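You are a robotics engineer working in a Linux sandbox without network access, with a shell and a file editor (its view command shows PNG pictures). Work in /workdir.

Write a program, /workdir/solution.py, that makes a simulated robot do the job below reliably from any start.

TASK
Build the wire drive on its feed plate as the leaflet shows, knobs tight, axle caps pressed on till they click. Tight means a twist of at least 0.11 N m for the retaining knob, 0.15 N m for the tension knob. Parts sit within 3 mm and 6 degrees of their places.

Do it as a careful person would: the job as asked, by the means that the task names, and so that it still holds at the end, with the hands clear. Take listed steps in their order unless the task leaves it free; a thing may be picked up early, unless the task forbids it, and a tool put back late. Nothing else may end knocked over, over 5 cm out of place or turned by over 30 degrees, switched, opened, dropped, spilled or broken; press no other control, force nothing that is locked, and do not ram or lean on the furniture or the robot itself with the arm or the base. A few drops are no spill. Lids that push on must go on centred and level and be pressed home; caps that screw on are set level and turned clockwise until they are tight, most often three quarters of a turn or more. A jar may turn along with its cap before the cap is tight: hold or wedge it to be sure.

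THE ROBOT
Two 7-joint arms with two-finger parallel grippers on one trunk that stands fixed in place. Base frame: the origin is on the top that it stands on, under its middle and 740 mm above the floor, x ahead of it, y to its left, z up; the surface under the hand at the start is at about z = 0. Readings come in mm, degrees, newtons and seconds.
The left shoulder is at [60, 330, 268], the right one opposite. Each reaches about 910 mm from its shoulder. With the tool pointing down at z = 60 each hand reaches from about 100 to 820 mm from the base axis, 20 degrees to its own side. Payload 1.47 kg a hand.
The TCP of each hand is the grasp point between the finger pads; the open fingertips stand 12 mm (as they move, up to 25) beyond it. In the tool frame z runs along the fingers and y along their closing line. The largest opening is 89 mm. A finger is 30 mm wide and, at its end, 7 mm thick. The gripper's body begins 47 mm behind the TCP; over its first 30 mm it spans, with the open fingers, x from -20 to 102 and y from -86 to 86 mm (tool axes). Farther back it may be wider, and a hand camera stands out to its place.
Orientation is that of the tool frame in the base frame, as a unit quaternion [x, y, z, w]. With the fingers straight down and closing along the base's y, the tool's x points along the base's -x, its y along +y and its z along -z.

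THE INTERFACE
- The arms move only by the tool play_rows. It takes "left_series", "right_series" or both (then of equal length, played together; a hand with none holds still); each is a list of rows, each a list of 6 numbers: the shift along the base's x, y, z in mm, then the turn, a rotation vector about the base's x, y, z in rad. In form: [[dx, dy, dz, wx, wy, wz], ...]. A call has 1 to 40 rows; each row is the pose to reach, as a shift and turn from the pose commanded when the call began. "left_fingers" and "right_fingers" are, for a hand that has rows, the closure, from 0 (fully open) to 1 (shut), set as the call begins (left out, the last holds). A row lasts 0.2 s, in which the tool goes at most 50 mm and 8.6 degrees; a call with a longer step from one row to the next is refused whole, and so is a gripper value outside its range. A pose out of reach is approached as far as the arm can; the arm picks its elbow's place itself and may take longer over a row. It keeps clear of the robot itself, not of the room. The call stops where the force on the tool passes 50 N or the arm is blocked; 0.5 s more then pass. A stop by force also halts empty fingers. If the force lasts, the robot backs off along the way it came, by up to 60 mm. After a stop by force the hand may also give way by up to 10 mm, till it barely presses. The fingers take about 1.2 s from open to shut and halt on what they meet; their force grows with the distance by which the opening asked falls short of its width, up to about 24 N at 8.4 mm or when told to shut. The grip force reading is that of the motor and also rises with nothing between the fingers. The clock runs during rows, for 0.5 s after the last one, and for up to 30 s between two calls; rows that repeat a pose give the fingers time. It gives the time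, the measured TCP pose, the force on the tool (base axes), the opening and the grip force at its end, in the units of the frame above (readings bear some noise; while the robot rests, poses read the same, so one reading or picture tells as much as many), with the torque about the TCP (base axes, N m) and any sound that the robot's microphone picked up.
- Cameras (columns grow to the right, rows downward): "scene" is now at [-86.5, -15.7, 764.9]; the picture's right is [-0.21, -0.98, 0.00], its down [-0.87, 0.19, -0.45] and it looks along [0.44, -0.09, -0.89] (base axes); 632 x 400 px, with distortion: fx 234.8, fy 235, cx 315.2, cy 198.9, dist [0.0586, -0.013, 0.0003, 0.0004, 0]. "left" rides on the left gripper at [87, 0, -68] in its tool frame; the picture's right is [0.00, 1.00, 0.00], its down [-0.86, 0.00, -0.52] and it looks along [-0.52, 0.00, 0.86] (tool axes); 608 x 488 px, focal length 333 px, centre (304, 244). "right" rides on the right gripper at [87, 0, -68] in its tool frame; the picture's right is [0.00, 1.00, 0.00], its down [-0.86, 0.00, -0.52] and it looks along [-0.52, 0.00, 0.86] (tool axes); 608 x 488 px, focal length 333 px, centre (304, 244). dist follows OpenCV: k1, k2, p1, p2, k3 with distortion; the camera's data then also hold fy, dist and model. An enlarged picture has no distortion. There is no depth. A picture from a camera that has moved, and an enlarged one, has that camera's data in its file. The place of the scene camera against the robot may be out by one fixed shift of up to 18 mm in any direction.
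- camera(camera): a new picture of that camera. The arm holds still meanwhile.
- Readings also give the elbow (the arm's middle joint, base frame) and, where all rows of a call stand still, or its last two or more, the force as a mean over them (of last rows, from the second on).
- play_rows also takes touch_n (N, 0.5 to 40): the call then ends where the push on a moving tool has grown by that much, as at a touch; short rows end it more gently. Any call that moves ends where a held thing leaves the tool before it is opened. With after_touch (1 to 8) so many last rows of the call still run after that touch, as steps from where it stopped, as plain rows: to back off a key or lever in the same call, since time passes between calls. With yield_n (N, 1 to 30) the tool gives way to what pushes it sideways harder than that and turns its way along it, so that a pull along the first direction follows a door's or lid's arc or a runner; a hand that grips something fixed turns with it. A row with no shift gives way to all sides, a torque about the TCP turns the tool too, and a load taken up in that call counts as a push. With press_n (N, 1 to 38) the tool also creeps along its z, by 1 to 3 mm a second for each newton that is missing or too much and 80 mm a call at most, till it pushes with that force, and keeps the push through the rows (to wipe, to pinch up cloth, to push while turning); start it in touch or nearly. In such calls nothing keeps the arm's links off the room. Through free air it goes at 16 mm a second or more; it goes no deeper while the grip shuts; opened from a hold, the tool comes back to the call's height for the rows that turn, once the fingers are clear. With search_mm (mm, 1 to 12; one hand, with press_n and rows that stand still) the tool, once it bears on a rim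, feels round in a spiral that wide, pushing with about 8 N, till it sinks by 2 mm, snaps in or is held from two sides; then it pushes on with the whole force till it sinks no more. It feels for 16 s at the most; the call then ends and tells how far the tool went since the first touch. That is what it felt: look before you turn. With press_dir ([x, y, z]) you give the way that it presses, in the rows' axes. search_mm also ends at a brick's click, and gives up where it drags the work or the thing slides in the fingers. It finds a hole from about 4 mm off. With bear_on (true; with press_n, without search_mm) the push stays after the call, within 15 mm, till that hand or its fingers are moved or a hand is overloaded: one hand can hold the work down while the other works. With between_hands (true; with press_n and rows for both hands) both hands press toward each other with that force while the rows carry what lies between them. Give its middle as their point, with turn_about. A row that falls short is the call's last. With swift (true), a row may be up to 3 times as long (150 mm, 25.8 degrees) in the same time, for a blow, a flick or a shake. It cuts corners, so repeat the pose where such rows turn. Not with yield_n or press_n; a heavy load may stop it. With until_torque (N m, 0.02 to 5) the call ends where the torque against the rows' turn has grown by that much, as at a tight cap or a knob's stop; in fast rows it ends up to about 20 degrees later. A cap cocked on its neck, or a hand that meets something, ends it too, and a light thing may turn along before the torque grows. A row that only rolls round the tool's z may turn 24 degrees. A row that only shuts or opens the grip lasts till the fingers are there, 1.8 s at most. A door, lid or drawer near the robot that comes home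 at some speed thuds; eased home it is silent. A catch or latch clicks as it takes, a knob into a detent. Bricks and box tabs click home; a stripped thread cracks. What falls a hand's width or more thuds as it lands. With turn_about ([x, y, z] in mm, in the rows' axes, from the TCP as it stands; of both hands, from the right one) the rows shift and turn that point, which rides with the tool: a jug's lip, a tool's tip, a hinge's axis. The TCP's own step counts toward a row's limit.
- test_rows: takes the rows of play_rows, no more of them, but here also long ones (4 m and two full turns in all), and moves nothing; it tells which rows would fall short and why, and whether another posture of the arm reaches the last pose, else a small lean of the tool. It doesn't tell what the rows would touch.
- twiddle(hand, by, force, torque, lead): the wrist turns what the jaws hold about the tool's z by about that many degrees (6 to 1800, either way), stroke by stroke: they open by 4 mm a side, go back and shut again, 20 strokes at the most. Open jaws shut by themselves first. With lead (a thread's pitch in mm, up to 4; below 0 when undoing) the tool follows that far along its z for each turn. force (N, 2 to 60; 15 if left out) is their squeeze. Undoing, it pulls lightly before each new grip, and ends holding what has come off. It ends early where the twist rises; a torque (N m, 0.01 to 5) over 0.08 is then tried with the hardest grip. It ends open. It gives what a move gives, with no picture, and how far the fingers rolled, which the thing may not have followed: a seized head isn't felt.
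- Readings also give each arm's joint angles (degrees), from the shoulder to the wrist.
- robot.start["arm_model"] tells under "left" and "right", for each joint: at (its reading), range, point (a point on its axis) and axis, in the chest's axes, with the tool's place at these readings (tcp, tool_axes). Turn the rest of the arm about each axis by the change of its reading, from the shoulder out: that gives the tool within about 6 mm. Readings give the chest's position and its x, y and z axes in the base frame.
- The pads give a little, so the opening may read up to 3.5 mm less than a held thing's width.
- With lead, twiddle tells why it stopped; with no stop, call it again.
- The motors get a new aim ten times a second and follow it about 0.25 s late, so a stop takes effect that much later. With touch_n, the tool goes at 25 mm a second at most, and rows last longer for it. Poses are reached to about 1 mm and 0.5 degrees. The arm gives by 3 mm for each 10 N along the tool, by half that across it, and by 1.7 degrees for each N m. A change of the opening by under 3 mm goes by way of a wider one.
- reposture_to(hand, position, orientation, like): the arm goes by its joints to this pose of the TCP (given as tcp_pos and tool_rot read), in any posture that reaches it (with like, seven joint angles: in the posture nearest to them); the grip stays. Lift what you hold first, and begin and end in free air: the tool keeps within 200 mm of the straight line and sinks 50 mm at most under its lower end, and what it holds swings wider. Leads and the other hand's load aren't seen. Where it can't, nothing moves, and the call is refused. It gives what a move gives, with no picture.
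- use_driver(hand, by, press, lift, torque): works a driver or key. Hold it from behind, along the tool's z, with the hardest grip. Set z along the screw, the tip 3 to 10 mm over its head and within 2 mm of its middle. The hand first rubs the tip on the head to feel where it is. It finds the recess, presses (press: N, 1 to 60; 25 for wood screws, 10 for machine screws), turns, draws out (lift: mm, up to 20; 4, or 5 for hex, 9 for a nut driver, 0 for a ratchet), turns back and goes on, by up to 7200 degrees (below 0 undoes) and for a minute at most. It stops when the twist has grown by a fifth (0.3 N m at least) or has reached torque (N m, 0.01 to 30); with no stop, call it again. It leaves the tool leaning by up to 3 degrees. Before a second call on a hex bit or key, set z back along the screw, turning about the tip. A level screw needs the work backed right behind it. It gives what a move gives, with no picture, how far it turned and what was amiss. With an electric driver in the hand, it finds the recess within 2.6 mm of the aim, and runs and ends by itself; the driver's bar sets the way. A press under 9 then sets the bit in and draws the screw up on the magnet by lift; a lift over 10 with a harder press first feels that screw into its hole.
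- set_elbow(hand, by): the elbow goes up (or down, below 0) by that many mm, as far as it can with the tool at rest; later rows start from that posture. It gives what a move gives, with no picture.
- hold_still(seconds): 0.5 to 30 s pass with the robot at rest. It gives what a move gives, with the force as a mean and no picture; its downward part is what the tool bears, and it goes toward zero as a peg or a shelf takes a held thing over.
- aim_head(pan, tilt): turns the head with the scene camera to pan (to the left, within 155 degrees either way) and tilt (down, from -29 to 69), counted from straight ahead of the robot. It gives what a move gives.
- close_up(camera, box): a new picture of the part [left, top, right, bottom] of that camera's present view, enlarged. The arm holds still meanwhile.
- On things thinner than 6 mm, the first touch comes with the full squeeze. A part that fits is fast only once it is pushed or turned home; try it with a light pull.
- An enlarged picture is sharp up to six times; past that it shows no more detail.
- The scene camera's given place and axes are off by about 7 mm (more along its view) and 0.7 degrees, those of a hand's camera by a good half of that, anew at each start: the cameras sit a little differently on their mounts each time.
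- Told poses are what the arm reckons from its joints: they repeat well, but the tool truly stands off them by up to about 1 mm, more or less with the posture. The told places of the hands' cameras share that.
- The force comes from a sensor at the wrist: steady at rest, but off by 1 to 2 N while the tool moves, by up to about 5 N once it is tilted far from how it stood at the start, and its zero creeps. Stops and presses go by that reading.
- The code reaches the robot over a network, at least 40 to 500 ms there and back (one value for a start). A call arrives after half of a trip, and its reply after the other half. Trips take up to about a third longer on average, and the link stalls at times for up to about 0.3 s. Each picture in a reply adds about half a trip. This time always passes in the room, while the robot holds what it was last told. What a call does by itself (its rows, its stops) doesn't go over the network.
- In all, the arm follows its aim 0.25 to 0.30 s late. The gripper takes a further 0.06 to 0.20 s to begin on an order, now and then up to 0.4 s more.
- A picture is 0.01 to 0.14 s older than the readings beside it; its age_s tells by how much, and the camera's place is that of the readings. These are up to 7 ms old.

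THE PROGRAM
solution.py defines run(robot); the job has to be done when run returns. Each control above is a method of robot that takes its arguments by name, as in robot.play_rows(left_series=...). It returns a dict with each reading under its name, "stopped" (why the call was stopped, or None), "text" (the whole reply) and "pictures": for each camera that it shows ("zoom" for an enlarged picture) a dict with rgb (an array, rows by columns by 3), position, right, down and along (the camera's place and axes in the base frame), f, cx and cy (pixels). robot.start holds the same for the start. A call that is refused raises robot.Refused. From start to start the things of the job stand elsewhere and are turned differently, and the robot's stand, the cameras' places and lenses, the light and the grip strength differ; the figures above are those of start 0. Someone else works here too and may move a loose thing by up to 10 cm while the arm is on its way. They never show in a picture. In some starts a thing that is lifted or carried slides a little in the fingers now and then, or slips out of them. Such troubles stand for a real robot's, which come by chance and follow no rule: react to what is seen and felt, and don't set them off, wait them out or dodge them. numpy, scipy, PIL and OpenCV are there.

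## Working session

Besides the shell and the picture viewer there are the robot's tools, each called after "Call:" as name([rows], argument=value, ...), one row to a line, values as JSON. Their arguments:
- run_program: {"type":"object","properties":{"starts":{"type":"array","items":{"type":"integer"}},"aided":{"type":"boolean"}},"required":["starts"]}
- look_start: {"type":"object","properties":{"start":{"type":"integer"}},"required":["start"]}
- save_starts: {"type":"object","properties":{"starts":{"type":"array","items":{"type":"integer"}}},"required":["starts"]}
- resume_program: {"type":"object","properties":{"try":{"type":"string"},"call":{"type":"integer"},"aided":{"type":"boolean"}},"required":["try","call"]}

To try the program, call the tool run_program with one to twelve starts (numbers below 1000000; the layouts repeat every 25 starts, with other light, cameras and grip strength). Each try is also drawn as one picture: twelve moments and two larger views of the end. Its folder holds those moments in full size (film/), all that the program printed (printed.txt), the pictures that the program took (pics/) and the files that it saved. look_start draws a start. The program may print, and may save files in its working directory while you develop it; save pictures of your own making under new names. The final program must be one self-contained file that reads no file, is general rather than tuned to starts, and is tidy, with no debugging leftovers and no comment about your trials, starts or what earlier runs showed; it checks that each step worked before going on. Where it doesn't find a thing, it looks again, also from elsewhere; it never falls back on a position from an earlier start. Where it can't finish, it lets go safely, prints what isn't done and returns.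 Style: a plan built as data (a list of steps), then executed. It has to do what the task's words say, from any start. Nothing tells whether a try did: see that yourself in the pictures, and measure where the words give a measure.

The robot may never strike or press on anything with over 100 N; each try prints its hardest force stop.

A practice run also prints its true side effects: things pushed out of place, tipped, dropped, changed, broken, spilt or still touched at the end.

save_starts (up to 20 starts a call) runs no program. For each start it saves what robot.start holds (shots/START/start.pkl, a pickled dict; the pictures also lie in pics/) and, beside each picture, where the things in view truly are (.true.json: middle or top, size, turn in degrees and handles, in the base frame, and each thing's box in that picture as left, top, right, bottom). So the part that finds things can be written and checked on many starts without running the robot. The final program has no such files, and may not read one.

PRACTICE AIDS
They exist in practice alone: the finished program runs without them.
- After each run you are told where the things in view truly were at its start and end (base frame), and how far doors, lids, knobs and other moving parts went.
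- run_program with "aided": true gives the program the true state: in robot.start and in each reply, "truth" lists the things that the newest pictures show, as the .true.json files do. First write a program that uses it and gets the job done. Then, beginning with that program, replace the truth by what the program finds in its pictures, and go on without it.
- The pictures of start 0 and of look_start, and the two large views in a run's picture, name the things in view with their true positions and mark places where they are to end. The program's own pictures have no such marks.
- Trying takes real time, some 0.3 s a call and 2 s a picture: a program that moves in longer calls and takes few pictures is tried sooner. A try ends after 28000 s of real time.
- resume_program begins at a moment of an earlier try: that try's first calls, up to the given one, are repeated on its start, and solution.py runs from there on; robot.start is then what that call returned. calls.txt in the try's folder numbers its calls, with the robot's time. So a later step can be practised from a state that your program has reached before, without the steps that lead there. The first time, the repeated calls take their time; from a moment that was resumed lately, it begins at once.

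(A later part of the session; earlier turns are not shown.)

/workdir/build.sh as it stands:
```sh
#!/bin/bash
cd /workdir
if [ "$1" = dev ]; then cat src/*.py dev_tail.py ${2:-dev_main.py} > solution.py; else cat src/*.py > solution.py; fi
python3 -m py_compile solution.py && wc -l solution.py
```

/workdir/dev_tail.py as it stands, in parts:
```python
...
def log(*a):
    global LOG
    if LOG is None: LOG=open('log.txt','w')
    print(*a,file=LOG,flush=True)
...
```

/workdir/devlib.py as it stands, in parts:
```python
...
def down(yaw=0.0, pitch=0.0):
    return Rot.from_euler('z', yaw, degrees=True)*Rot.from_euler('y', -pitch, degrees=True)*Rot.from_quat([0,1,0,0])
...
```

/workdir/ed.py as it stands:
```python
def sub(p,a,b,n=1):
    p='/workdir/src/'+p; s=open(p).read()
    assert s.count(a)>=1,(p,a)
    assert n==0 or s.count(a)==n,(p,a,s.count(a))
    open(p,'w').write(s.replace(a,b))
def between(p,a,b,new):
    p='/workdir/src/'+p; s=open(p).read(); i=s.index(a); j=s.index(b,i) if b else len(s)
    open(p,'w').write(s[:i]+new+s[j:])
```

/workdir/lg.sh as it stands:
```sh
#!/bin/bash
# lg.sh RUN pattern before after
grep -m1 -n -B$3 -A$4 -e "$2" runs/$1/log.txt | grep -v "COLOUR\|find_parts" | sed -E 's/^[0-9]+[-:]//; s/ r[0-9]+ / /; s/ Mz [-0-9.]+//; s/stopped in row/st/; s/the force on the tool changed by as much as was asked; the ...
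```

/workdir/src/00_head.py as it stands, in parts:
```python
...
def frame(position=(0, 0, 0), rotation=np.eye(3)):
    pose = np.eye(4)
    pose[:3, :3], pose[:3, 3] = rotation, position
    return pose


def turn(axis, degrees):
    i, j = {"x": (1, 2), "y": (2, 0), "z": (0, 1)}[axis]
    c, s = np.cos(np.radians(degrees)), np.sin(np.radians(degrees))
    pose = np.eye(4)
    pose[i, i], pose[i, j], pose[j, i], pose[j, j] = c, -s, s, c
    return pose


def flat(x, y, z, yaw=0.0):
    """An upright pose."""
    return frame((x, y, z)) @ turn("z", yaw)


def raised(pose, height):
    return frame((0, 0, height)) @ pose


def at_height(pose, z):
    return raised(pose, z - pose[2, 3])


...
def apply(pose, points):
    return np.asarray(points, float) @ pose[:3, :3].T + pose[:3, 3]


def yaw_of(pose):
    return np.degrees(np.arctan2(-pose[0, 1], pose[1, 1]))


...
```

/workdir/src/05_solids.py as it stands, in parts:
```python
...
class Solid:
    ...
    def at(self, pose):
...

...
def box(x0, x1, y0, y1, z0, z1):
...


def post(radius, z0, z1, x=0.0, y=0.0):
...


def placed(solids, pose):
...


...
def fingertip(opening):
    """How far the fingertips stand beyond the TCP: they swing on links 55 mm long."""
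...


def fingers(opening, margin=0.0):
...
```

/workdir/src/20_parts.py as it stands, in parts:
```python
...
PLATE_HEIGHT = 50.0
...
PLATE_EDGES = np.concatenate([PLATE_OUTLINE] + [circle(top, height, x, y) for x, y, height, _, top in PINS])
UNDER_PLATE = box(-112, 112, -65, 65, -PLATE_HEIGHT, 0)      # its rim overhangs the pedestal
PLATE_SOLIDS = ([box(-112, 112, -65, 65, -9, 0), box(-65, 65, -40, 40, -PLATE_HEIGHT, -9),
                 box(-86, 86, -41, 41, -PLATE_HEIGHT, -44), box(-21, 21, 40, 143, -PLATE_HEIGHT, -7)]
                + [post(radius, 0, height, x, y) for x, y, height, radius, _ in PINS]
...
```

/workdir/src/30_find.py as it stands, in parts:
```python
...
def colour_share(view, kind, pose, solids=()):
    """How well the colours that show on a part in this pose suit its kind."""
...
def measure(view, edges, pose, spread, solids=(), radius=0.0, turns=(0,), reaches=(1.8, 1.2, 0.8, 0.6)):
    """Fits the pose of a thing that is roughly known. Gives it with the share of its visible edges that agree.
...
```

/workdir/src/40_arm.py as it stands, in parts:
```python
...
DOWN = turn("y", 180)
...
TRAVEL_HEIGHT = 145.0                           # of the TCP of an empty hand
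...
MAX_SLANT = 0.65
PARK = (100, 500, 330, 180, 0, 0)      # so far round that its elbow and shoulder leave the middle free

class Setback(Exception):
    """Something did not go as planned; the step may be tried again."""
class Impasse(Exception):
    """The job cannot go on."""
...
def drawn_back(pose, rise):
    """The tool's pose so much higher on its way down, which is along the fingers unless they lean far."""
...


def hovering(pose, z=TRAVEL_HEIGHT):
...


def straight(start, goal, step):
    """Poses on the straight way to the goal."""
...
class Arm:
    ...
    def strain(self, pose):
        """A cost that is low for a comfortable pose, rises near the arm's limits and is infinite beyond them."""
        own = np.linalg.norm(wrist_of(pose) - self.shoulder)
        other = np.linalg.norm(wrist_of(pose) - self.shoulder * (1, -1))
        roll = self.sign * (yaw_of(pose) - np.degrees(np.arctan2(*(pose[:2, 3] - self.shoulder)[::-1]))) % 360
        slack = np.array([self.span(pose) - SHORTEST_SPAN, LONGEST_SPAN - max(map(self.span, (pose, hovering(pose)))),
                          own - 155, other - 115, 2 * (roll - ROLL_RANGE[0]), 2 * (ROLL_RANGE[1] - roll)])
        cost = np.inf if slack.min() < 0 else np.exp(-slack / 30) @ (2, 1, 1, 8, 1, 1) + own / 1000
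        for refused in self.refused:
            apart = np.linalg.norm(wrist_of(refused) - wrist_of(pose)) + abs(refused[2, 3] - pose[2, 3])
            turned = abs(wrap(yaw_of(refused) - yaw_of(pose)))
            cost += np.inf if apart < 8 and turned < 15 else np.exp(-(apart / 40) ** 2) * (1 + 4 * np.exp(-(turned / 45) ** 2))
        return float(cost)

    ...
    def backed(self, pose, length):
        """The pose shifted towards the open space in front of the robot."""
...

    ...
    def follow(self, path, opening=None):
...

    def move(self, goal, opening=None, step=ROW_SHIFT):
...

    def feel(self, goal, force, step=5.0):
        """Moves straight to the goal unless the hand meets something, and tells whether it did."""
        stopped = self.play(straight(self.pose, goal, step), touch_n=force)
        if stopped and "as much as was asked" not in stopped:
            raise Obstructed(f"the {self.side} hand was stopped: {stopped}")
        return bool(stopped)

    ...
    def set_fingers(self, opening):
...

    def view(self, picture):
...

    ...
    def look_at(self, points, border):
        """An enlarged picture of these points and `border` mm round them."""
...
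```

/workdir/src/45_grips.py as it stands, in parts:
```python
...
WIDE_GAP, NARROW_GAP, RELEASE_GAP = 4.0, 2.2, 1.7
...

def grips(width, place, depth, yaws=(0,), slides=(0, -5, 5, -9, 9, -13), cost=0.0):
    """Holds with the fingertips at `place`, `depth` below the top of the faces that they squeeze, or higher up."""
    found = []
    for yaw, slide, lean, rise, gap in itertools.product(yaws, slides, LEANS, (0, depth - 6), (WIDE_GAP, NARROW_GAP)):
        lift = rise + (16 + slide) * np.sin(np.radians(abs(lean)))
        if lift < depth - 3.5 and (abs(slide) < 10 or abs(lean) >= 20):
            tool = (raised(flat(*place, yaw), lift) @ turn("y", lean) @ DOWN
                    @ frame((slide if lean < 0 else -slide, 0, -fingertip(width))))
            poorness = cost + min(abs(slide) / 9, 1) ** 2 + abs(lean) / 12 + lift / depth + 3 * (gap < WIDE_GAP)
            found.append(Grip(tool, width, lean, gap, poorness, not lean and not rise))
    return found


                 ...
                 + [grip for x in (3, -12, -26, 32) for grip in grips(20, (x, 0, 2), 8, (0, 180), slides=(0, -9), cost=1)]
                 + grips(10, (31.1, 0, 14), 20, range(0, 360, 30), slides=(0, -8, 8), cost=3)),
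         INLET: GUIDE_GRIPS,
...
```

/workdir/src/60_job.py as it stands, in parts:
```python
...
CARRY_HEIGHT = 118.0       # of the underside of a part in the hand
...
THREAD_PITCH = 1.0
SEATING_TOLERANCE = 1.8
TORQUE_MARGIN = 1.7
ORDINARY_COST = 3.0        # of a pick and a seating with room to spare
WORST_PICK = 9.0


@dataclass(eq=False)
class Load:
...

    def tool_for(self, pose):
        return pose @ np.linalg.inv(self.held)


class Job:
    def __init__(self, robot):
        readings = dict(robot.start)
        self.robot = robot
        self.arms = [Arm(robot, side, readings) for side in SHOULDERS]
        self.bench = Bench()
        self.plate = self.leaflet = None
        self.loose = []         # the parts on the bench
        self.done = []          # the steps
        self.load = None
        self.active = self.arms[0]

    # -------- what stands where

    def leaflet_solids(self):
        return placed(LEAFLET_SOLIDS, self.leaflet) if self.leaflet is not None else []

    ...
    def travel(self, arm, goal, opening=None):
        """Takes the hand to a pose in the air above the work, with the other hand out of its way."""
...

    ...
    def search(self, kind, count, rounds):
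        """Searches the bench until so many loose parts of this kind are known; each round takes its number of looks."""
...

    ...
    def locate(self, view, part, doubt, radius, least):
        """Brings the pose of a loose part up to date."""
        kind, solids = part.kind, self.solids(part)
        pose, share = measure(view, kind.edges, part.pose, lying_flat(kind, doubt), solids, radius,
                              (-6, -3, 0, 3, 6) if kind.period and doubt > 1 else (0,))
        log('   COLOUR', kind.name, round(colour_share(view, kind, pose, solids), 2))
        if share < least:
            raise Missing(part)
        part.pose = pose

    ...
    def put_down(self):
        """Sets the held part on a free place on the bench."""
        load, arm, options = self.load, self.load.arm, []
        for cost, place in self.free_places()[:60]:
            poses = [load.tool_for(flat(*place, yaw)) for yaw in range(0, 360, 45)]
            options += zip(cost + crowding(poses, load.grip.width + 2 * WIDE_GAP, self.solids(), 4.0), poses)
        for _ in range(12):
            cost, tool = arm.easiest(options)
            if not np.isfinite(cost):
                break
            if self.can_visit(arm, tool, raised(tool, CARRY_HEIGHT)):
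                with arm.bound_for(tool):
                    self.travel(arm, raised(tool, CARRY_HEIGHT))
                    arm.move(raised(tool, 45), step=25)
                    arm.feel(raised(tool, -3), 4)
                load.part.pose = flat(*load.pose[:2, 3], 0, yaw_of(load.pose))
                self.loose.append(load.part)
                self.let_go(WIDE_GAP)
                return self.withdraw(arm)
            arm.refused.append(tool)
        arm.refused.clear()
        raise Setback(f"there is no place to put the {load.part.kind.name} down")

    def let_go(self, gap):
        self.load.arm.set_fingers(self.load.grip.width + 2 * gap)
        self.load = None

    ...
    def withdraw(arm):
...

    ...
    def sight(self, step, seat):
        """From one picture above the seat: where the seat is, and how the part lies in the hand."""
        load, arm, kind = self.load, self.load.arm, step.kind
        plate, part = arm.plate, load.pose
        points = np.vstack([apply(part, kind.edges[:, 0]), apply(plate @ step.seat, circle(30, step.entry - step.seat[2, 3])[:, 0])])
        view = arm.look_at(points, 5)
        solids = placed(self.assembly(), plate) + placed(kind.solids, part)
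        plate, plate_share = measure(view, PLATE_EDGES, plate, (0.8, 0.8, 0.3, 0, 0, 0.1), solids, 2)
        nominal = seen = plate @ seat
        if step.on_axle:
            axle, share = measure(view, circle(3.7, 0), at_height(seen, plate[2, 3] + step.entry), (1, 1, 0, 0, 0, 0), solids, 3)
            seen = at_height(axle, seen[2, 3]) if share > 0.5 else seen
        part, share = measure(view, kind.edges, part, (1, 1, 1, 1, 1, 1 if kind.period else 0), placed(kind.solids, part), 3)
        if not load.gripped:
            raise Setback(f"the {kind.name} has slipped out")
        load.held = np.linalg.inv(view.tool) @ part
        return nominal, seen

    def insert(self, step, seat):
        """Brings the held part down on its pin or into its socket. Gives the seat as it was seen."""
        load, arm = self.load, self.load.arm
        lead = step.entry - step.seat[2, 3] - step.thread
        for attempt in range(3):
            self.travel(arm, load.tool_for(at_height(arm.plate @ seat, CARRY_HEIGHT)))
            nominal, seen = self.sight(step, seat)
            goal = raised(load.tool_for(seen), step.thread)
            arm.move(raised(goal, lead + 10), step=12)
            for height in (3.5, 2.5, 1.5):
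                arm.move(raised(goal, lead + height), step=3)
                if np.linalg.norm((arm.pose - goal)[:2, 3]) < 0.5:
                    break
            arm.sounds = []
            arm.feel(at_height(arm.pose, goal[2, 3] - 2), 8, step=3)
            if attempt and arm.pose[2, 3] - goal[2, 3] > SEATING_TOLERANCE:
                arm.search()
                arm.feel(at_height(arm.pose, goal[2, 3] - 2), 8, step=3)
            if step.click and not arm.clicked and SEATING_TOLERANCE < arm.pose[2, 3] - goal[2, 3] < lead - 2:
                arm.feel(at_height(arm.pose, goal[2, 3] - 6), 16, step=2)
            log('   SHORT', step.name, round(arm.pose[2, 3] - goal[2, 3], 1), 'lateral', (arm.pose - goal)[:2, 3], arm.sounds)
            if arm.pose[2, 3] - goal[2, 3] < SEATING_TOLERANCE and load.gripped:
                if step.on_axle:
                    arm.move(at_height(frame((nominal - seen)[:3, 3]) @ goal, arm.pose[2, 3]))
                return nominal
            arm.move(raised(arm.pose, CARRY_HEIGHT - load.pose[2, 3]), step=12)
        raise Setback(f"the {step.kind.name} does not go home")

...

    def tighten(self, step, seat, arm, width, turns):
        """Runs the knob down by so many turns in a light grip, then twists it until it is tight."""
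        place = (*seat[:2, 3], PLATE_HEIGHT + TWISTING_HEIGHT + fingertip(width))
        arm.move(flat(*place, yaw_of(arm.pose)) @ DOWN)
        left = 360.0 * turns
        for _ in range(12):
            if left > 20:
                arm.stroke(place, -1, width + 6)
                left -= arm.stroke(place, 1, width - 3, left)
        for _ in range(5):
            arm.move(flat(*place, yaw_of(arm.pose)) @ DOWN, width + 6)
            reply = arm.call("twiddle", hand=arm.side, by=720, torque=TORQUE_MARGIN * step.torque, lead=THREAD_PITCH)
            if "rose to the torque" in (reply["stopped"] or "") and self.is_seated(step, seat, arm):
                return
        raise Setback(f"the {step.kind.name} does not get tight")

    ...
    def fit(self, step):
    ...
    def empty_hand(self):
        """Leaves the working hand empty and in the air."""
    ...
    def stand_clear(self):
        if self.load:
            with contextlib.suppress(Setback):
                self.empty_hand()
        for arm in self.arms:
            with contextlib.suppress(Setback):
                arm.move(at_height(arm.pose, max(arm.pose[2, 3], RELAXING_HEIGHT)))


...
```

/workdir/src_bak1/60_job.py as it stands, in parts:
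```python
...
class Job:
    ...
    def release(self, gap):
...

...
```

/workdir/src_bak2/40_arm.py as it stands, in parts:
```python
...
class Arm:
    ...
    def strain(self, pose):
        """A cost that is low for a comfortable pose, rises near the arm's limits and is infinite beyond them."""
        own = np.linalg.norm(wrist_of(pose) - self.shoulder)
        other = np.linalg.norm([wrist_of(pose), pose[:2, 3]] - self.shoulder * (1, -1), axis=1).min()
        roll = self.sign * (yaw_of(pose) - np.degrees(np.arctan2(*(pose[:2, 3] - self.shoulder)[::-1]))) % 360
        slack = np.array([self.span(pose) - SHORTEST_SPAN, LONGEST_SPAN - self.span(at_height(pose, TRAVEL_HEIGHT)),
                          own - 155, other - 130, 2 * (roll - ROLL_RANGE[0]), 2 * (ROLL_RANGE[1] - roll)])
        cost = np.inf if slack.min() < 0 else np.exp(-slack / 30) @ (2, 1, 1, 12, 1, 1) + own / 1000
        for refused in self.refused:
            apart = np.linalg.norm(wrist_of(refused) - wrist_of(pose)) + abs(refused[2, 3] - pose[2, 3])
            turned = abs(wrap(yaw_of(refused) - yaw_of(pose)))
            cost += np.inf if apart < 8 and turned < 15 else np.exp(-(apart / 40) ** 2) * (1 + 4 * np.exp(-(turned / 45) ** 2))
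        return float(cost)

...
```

View /workdir/v/m.png

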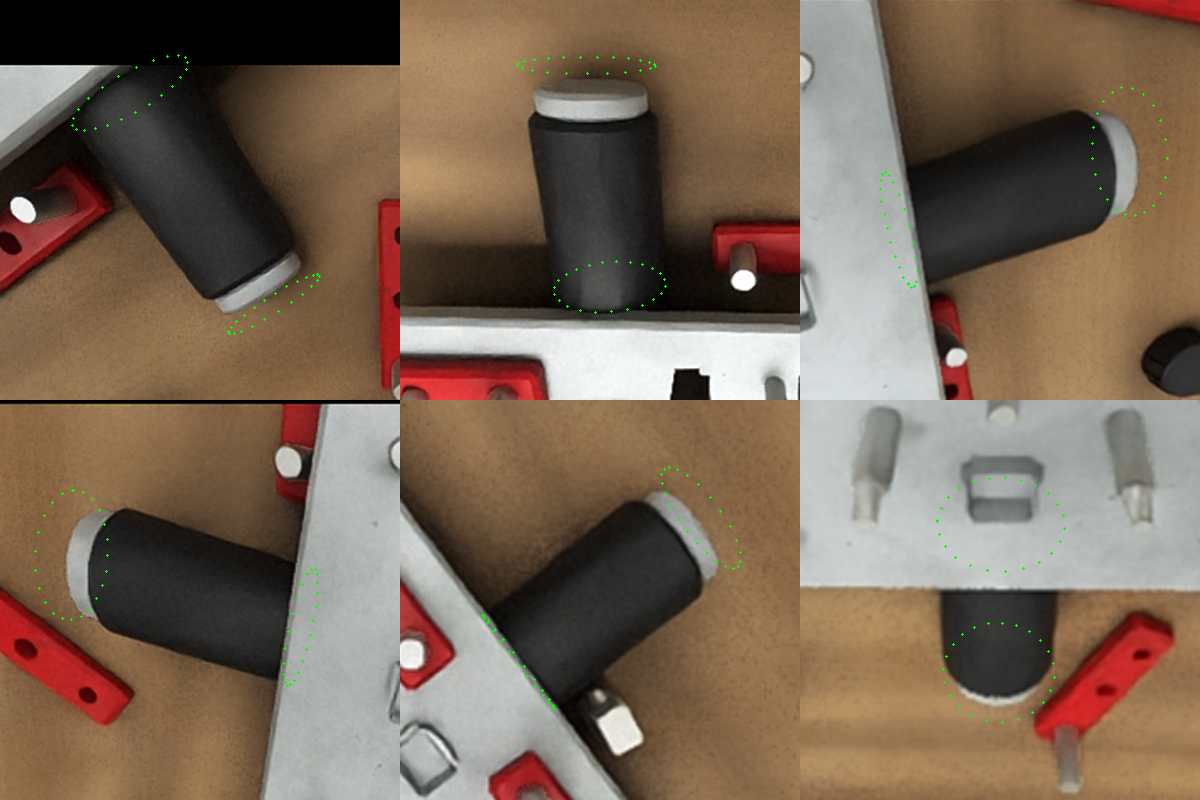

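```bash
cd /workdir && python3 - <<'E'
from ed import *
sub('20_parts.py','''box(-86, 86, -41, 41, -PLATE_HEIGHT, -44), box(-21, 21, 40, 143, -PLATE_HEIGHT, -7)]''','''box(-86, 86, -41, 41, -PLATE_HEIGHT, -44), MOTOR]''')
sub('20_parts.py','''PLATE_SOLIDS = (''','''MOTOR = post(20.5, 40, 140).at(frame((0, 0, -29)) @ turn("x", -90))
PLATE_SOLIDS = (''')
sub('40_arm.py','PARK = (100,','PARK = (165,')
sub('40_arm.py','other - 115,','other - 130,')
sub('45_grips.py','def grips(width, place, depth, yaws=(0,), slides=(0, -5, 5, -9, 9, -13), cost=0.0):','def grips(width, place, depth, yaws=(0,), slides=(0, -5, 5, -9, 9, -13), cost=0.0, firm=True):')
sub('45_grips.py','not lean and not rise))','firm and not lean and not rise))')
sub('45_grips.py','slides=(0, -8, 8), cost=3))','slides=(0, -8, 8), cost=6, firm=False))')

sub('60_job.py','''    def tool_for(self, pose):
        return pose @ np.linalg.inv(self.held)
''','''    def tool_for(self, pose):
        return pose @ np.linalg.inv(self.held)

    def track(self, view):
        """Finds in the picture how far the part has slid along the fingers."""
        kind, fits = self.part.kind, []
        if not self.gripped:
            raise Setback(f"the {kind.name} has slipped out")
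        for slide in SLIDES:
            start = view.tool @ frame((0, 0, slide)) @ self.held
            pose, share = measure(view, kind.edges, start, (0.2, 0.2, 2, 0.7, 0.7, 1 if kind.period else 0),
                                  placed(kind.solids, start))
            fits.append((share - abs(slide) / 100, pose))
            if share > 0.85:
                break
        share, pose = max(fits, key=lambda fit: fit[0])
        log('   TRACK', kind.name, (np.linalg.inv(view.tool) @ pose - self.held)[:3, 3], round(share, 2))
        if share > 0.5:
            self.held = np.linalg.inv(view.tool) @ pose
''')
sub('60_job.py','''WORST_PICK = 9.0
''','''WORST_PICK = 9.0
SLIDES = (0, 2, -2, 4, -4, 6, -6, 8)      # of a part along the fingers
''')
sub('60_job.py','''        part, share = measure(view, kind.edges, part, (1, 1, 1, 1, 1, 1 if kind.period else 0), placed(kind.solids, part), 3)
        if not load.gripped:
            raise Setback(f"the {kind.name} has slipped out")
        load.held = np.linalg.inv(view.tool) @ part
        return nominal, seen
''','''        load.track(view)
        return nominal, seen
''')
sub('60_job.py','plate, plate_share = measure(view, PLATE_EDGES','plate, _ = measure(view, PLATE_EDGES')
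between('60_job.py','    def insert(self, step, seat):','    def tighten(','''    def lower(self, step, seen, search):
        """Brings the held part down on its pin or into its socket. Tells how far it stays above where it should rest."""
        load, arm = self.load, self.load.arm
        lead = step.entry - step.seat[2, 3] - step.thread
        goal = raised(load.tool_for(seen), step.thread)
        arm.move(raised(goal, lead + 12), step=12)
        for height in (5, 3.5, 2.5):
            arm.move(raised(goal, lead + height), step=3)
            if np.linalg.norm((arm.pose - goal)[:2, 3]) < 0.5:
                break
        arm.sounds = []
        for push in range(2 + search):
            if push == 2:
                arm.search()
            touched = arm.feel(raised(arm.pose, seen[2, 3] + step.thread - load.pose[2, 3] - 2), 8, step=3)
            load.track(arm.look_at(apply(load.pose, step.kind.edges[:, 0]), 8))
            short = load.pose[2, 3] - seen[2, 3] - step.thread
            log('   SHORT', step.name, round(short, 1), touched, 'lateral', (arm.pose - goal)[:2, 3], arm.sounds)
            if short < SEATING_TOLERANCE or (step.click and arm.clicked):
                break
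        return short

    def insert(self, step, seat):
        """Seats the held part, and gives the seat as it was seen. A cap may still want a press."""
        load, arm = self.load, self.load.arm
        for attempt in range(3):
            self.travel(arm, load.tool_for(at_height(arm.plate @ seat, CARRY_HEIGHT)))
            nominal, seen = self.sight(step, seat)
            short = self.lower(step, seen, search=attempt > 0)
            if short < SEATING_TOLERANCE or (step.click and (arm.clicked or short < CAP_ENGAGED)):
                if step.on_axle:
                    arm.move(frame((nominal - seen)[:3, 3] * (1, 1, 0)) @ arm.pose)
                return nominal
            arm.move(raised(arm.pose, CARRY_HEIGHT - load.pose[2, 3]), step=12)
        raise Setback(f"the {step.kind.name} does not go home")

    @staticmethod
    def press_home(step, seat, arm):
        """Presses on a cap with the shut fingers, harder each time, until it clicks or proves to be down."""
        top = flat(*seat[:2, 3], seat[2, 3] + step.kind.height + fingertip(0), yaw_of(arm.pose)) @ DOWN
        arm.move(at_height(arm.pose, top[2, 3] + 12), step=20)
        arm.move(raised(top, 12), 0)
        arm.set_fingers(0)
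        for force in (12, 24):
            arm.feel(raised(arm.pose, -24), force, step=2)
            height = arm.pose[2, 3] - top[2, 3]
            log('   PRESSED', round(height, 1), arm.sounds)
            arm.move(at_height(arm.pose, top[2, 3] + 12))
            if arm.clicked:
                return
        if height > 1:
            raise Impasse(f"the {step.kind.name} does not click")

''')
sub('60_job.py','''SEATING_TOLERANCE = 1.8
''','''SEATING_TOLERANCE = 1.8
CAP_ENGAGED = 4.0          # a cap that is no higher than this over its seat has its axle in it
''')
sub('60_job.py','''        log('   COLOUR', kind.name, round(colour_share(view, kind, pose, solids), 2))
        if share < least:''','''        if share < least or colour_share(view, kind, pose, solids) < 0.3:''')
sub('60_job.py','arm.feel(raised(tool, -3), 4)','arm.feel(raised(tool, -8), 4)')
sub('60_job.py','arm.move(raised(tool, 45), step=25)','arm.move(raised(tool, 50), step=25)')
E
grep -n "hovering\|CARRY_HEIGHT" src/60_job.py
```

```text
5:CARRY_HEIGHT = 118.0       # of the underside of a part in the hand
124:            arm.move(hovering(arm.pose))
138:        for path, _ in arm.routes(hovering(arm.pose), above, self.tall_solids(arm), arm.opening):
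262:            refused = next((pose for pose in poses if not self.can_visit(arm, pose, hovering(pose))), None)
284:            self.travel(arm, hovering(tool), grip.opening)
317:        arm.move(drawn_back(arm.pose, CARRY_HEIGHT), step=25)
338:            if self.can_visit(arm, tool, raised(tool, CARRY_HEIGHT)):
340:                    self.travel(arm, raised(tool, CARRY_HEIGHT))
357:        arm.move(hovering(arm.pose, TRAVEL_HEIGHT + 10), step=20)
433:            self.travel(arm, load.tool_for(at_height(arm.plate @ seat, CARRY_HEIGHT)))
440:            arm.move(raised(arm.pose, CARRY_HEIGHT - load.pose[2, 3]), step=12)
518:            arm.move(raised(arm.pose, max(0.0, CARRY_HEIGHT - self.load.pose[2, 3])), step=20)
```

```bash
cd /workdir && J=1 ./lg.sh 037_start2 "fell short" 4 6 420; J=1 ./lg.sh 037_start1 "fell short" 4 4 420
```

```text
#361 close_up left
   measure 123 pick d [-0.88  0.37 -0.  ] dyaw -0.00  share 0.97 n 37
#362 t565  left 7 [ -0.2   0.1 118. ] -> [240.6, -315.5, 142.3] F [-0.1, 0.0, 0.2] J 72 46 4 65 -3 70 -130 w 17.6  
   TEXT left hand out of reach, approached as far as the arm can: row 5 (row 5: the arm would meet the other arm; short by 4.0 mm and 0.0 degrees)
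PRINT step 7: axle cap on the torch side: the left hand fell short
#363 t566  left 3 [0.  0.  4.5] -> [240.5, -316.0, 142.3] F [-0.2, -0.2, 0.2] J 72 46 4 65 -3 70 -130 w 17.6  
   TEXT left hand out of reach, approached as far as the arm can: row 1 (row 1: the arm would meet the other arm; short by 4.0 mm and 0.0 degrees)
PRINT step 7: axle cap on the torch side: the left hand fell short
#364 t567  left 3 [0.  0.  4.5] -> [240.6, -316.0, 142.3] F [-0.1, 0.0, 0.1] J 72 46 4 65 -3 70 -130 w 17.6  
   TEXT left hand out of reach, approached as far as the arm can: row 1 (row 1: the arm would meet the other arm; short by 4.0 mm and 0.0 degrees)
PRINT step 7: axle cap on the torch side: the left hand fell short
#600 close_up right
   measure 137 pick d [0.4  0.22 0.  ] dyaw -0.00  share 0.96 n 57
#601 t899  right 7 [ 12.7   3.5 118. ] -> [215.9, 274.5, 127.5] F [-1.3, -1.7, 1.4] J 36 55 60 76 -40 76 -99 w 26.7  
   TEXT right hand out of reach, approached as far as the arm can: row 5 (row 5: the arm would meet the other arm; short by 27.0 mm and 0.0 degrees)
PRINT step 8: retaining knob on the torch side: the right hand fell short
#602 t900  right 4 [ 0.  0. 26.] -> [215.8, 274.5, 127.3] F [-1.3, -2.0, 1.7] J 36 55 60 77 -40 76 -99 w 26.7  
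   TEXT right hand out of reach, approached as far as the arm can: row 1 (row 1: the arm would meet the other arm; short by 13.0 mm and 0.0 degrees)
PRINT step 8: retaining knob on the torch side: the right hand fell short
PRINT Stopping: step 8: retaining knob on the torch side failed 8 times
```

```bash
cd /workdir && python3 - <<'E'
from ed import *
between('60_job.py','    def lower(self, step, seen, search):','    @staticmethod\n    def press_home','''    def push(self, step, rest):
        """Pushes the held part down lightly, and tells whether it has come to rest at this height."""
        load, arm = self.load, self.load.arm
        arm.feel(raised(arm.pose, rest - load.pose[2, 3] - 2), 8, step=3)
        load.track(arm.look_at(apply(load.pose, step.kind.edges[:, 0]), 8))
        short = load.pose[2, 3] - rest
        log('   SHORT', step.name, round(short, 1), arm.sounds)
        return (arm.clicked or short < CAP_ENGAGED) if step.click else short < SEATING_TOLERANCE

    def lower(self, step, seen, search):
        """Brings the held part down on its pin or into its socket, and tells whether it went there."""
        arm, lead = self.load.arm, step.entry - step.seat[2, 3] - step.thread
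        goal = raised(self.load.tool_for(seen), step.thread)
        arm.move(raised(goal, lead + 12), step=12)
        for height in (4.5, 3.5, 2.5):
            arm.move(raised(goal, lead + height), step=3)
            if np.linalg.norm((arm.pose - goal)[:2, 3]) < 0.5:
                break
        arm.sounds = []
        if self.push(step, seen[2, 3] + step.thread):
            return True
        if search:
            arm.search()
        return search and self.push(step, seen[2, 3] + step.thread)

    def insert(self, step, seat):
        """Seats the held part, and gives the seat as it was seen. A cap may still want a press."""
        load, arm = self.load, self.load.arm
        for attempt in range(3):
            self.travel(arm, load.tool_for(at_height(arm.plate @ seat, CARRY_HEIGHT)))
            nominal, seen = self.sight(step, seat)
            if self.lower(step, seen, search=attempt > 0):
                if step.on_axle:
                    arm.move(frame((nominal - seen)[:3, 3] * (1, 1, 0)) @ arm.pose)
                return nominal
            arm.move(raised(arm.pose, CARRY_HEIGHT - load.pose[2, 3]), step=12)
        raise Setback(f"the {step.kind.name} does not go home")

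''')
sub('40_arm.py','''    def feel(self, goal, force, step=5.0):''','''    def rise(self, goal):
        """Goes up to this pose or, where the arm cannot, to one as high that lies farther out in the open."""
        try:
            self.move(goal, step=22)
        except OutOfReach:
            ways_out = (straight(self.pose, self.backed(goal, length), 22) for length in (30, 60, 120))
            if not (path := next(filter(self.reaches, ways_out), None)):
                raise
            self.follow(path)

    def feel(self, goal, force, step=5.0):''')
sub('60_job.py','''            arm.move(hovering(arm.pose))
''','''            arm.rise(hovering(arm.pose))
''')
sub('60_job.py','arm.move(drawn_back(arm.pose, CARRY_HEIGHT), step=25)','arm.rise(drawn_back(arm.pose, CARRY_HEIGHT))')
sub('60_job.py','arm.move(hovering(arm.pose, TRAVEL_HEIGHT + 10), step=20)','arm.rise(hovering(arm.pose, TRAVEL_HEIGHT + 10))')
sub('60_job.py','arm.move(raised(arm.pose, max(0.0, CARRY_HEIGHT - self.load.pose[2, 3])), step=20)','arm.rise(raised(arm.pose, max(0.0, CARRY_HEIGHT - self.load.pose[2, 3])))')
sub('60_job.py','''                    self.travel(arm, raised(tool, CARRY_HEIGHT))
                    arm.move(raised(tool, 50), step=25)
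                    arm.feel(raised(tool, -8), 4)
                load.part.pose = flat(*load.pose[:2, 3], 0, yaw_of(load.pose))
                self.loose.append(load.part)
                self.let_go(WIDE_GAP)
                return self.withdraw(arm)
''','''                    self.travel(arm, raised(tool, CARRY_HEIGHT))
                    arm.move(raised(tool, 50), step=25)
                return self.set_down()
''')
sub('60_job.py','''    def let_go(self, gap):''','''    def set_down(self):
        """Lowers the held part until it stands, and leaves it there."""
        load, arm = self.load, self.load.arm
        arm.feel(raised(arm.pose, -load.pose[2, 3] - 8), 4)
        load.part.pose = flat(*load.pose[:2, 3], 0, yaw_of(load.pose))
        self.loose.append(load.part)
        self.let_go(WIDE_GAP)
        self.withdraw(arm)

    def let_go(self, gap):''')
sub('60_job.py','''        if self.load:
            with contextlib.suppress(Setback):
                self.empty_hand()
''','''        for release in (self.empty_hand, self.set_down):
            if self.load:
                with contextlib.suppress(Setback):
                    release()
''')
E
./build.sh dev && cp -r src src_bak4
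```

```text
1786 solution.py
```

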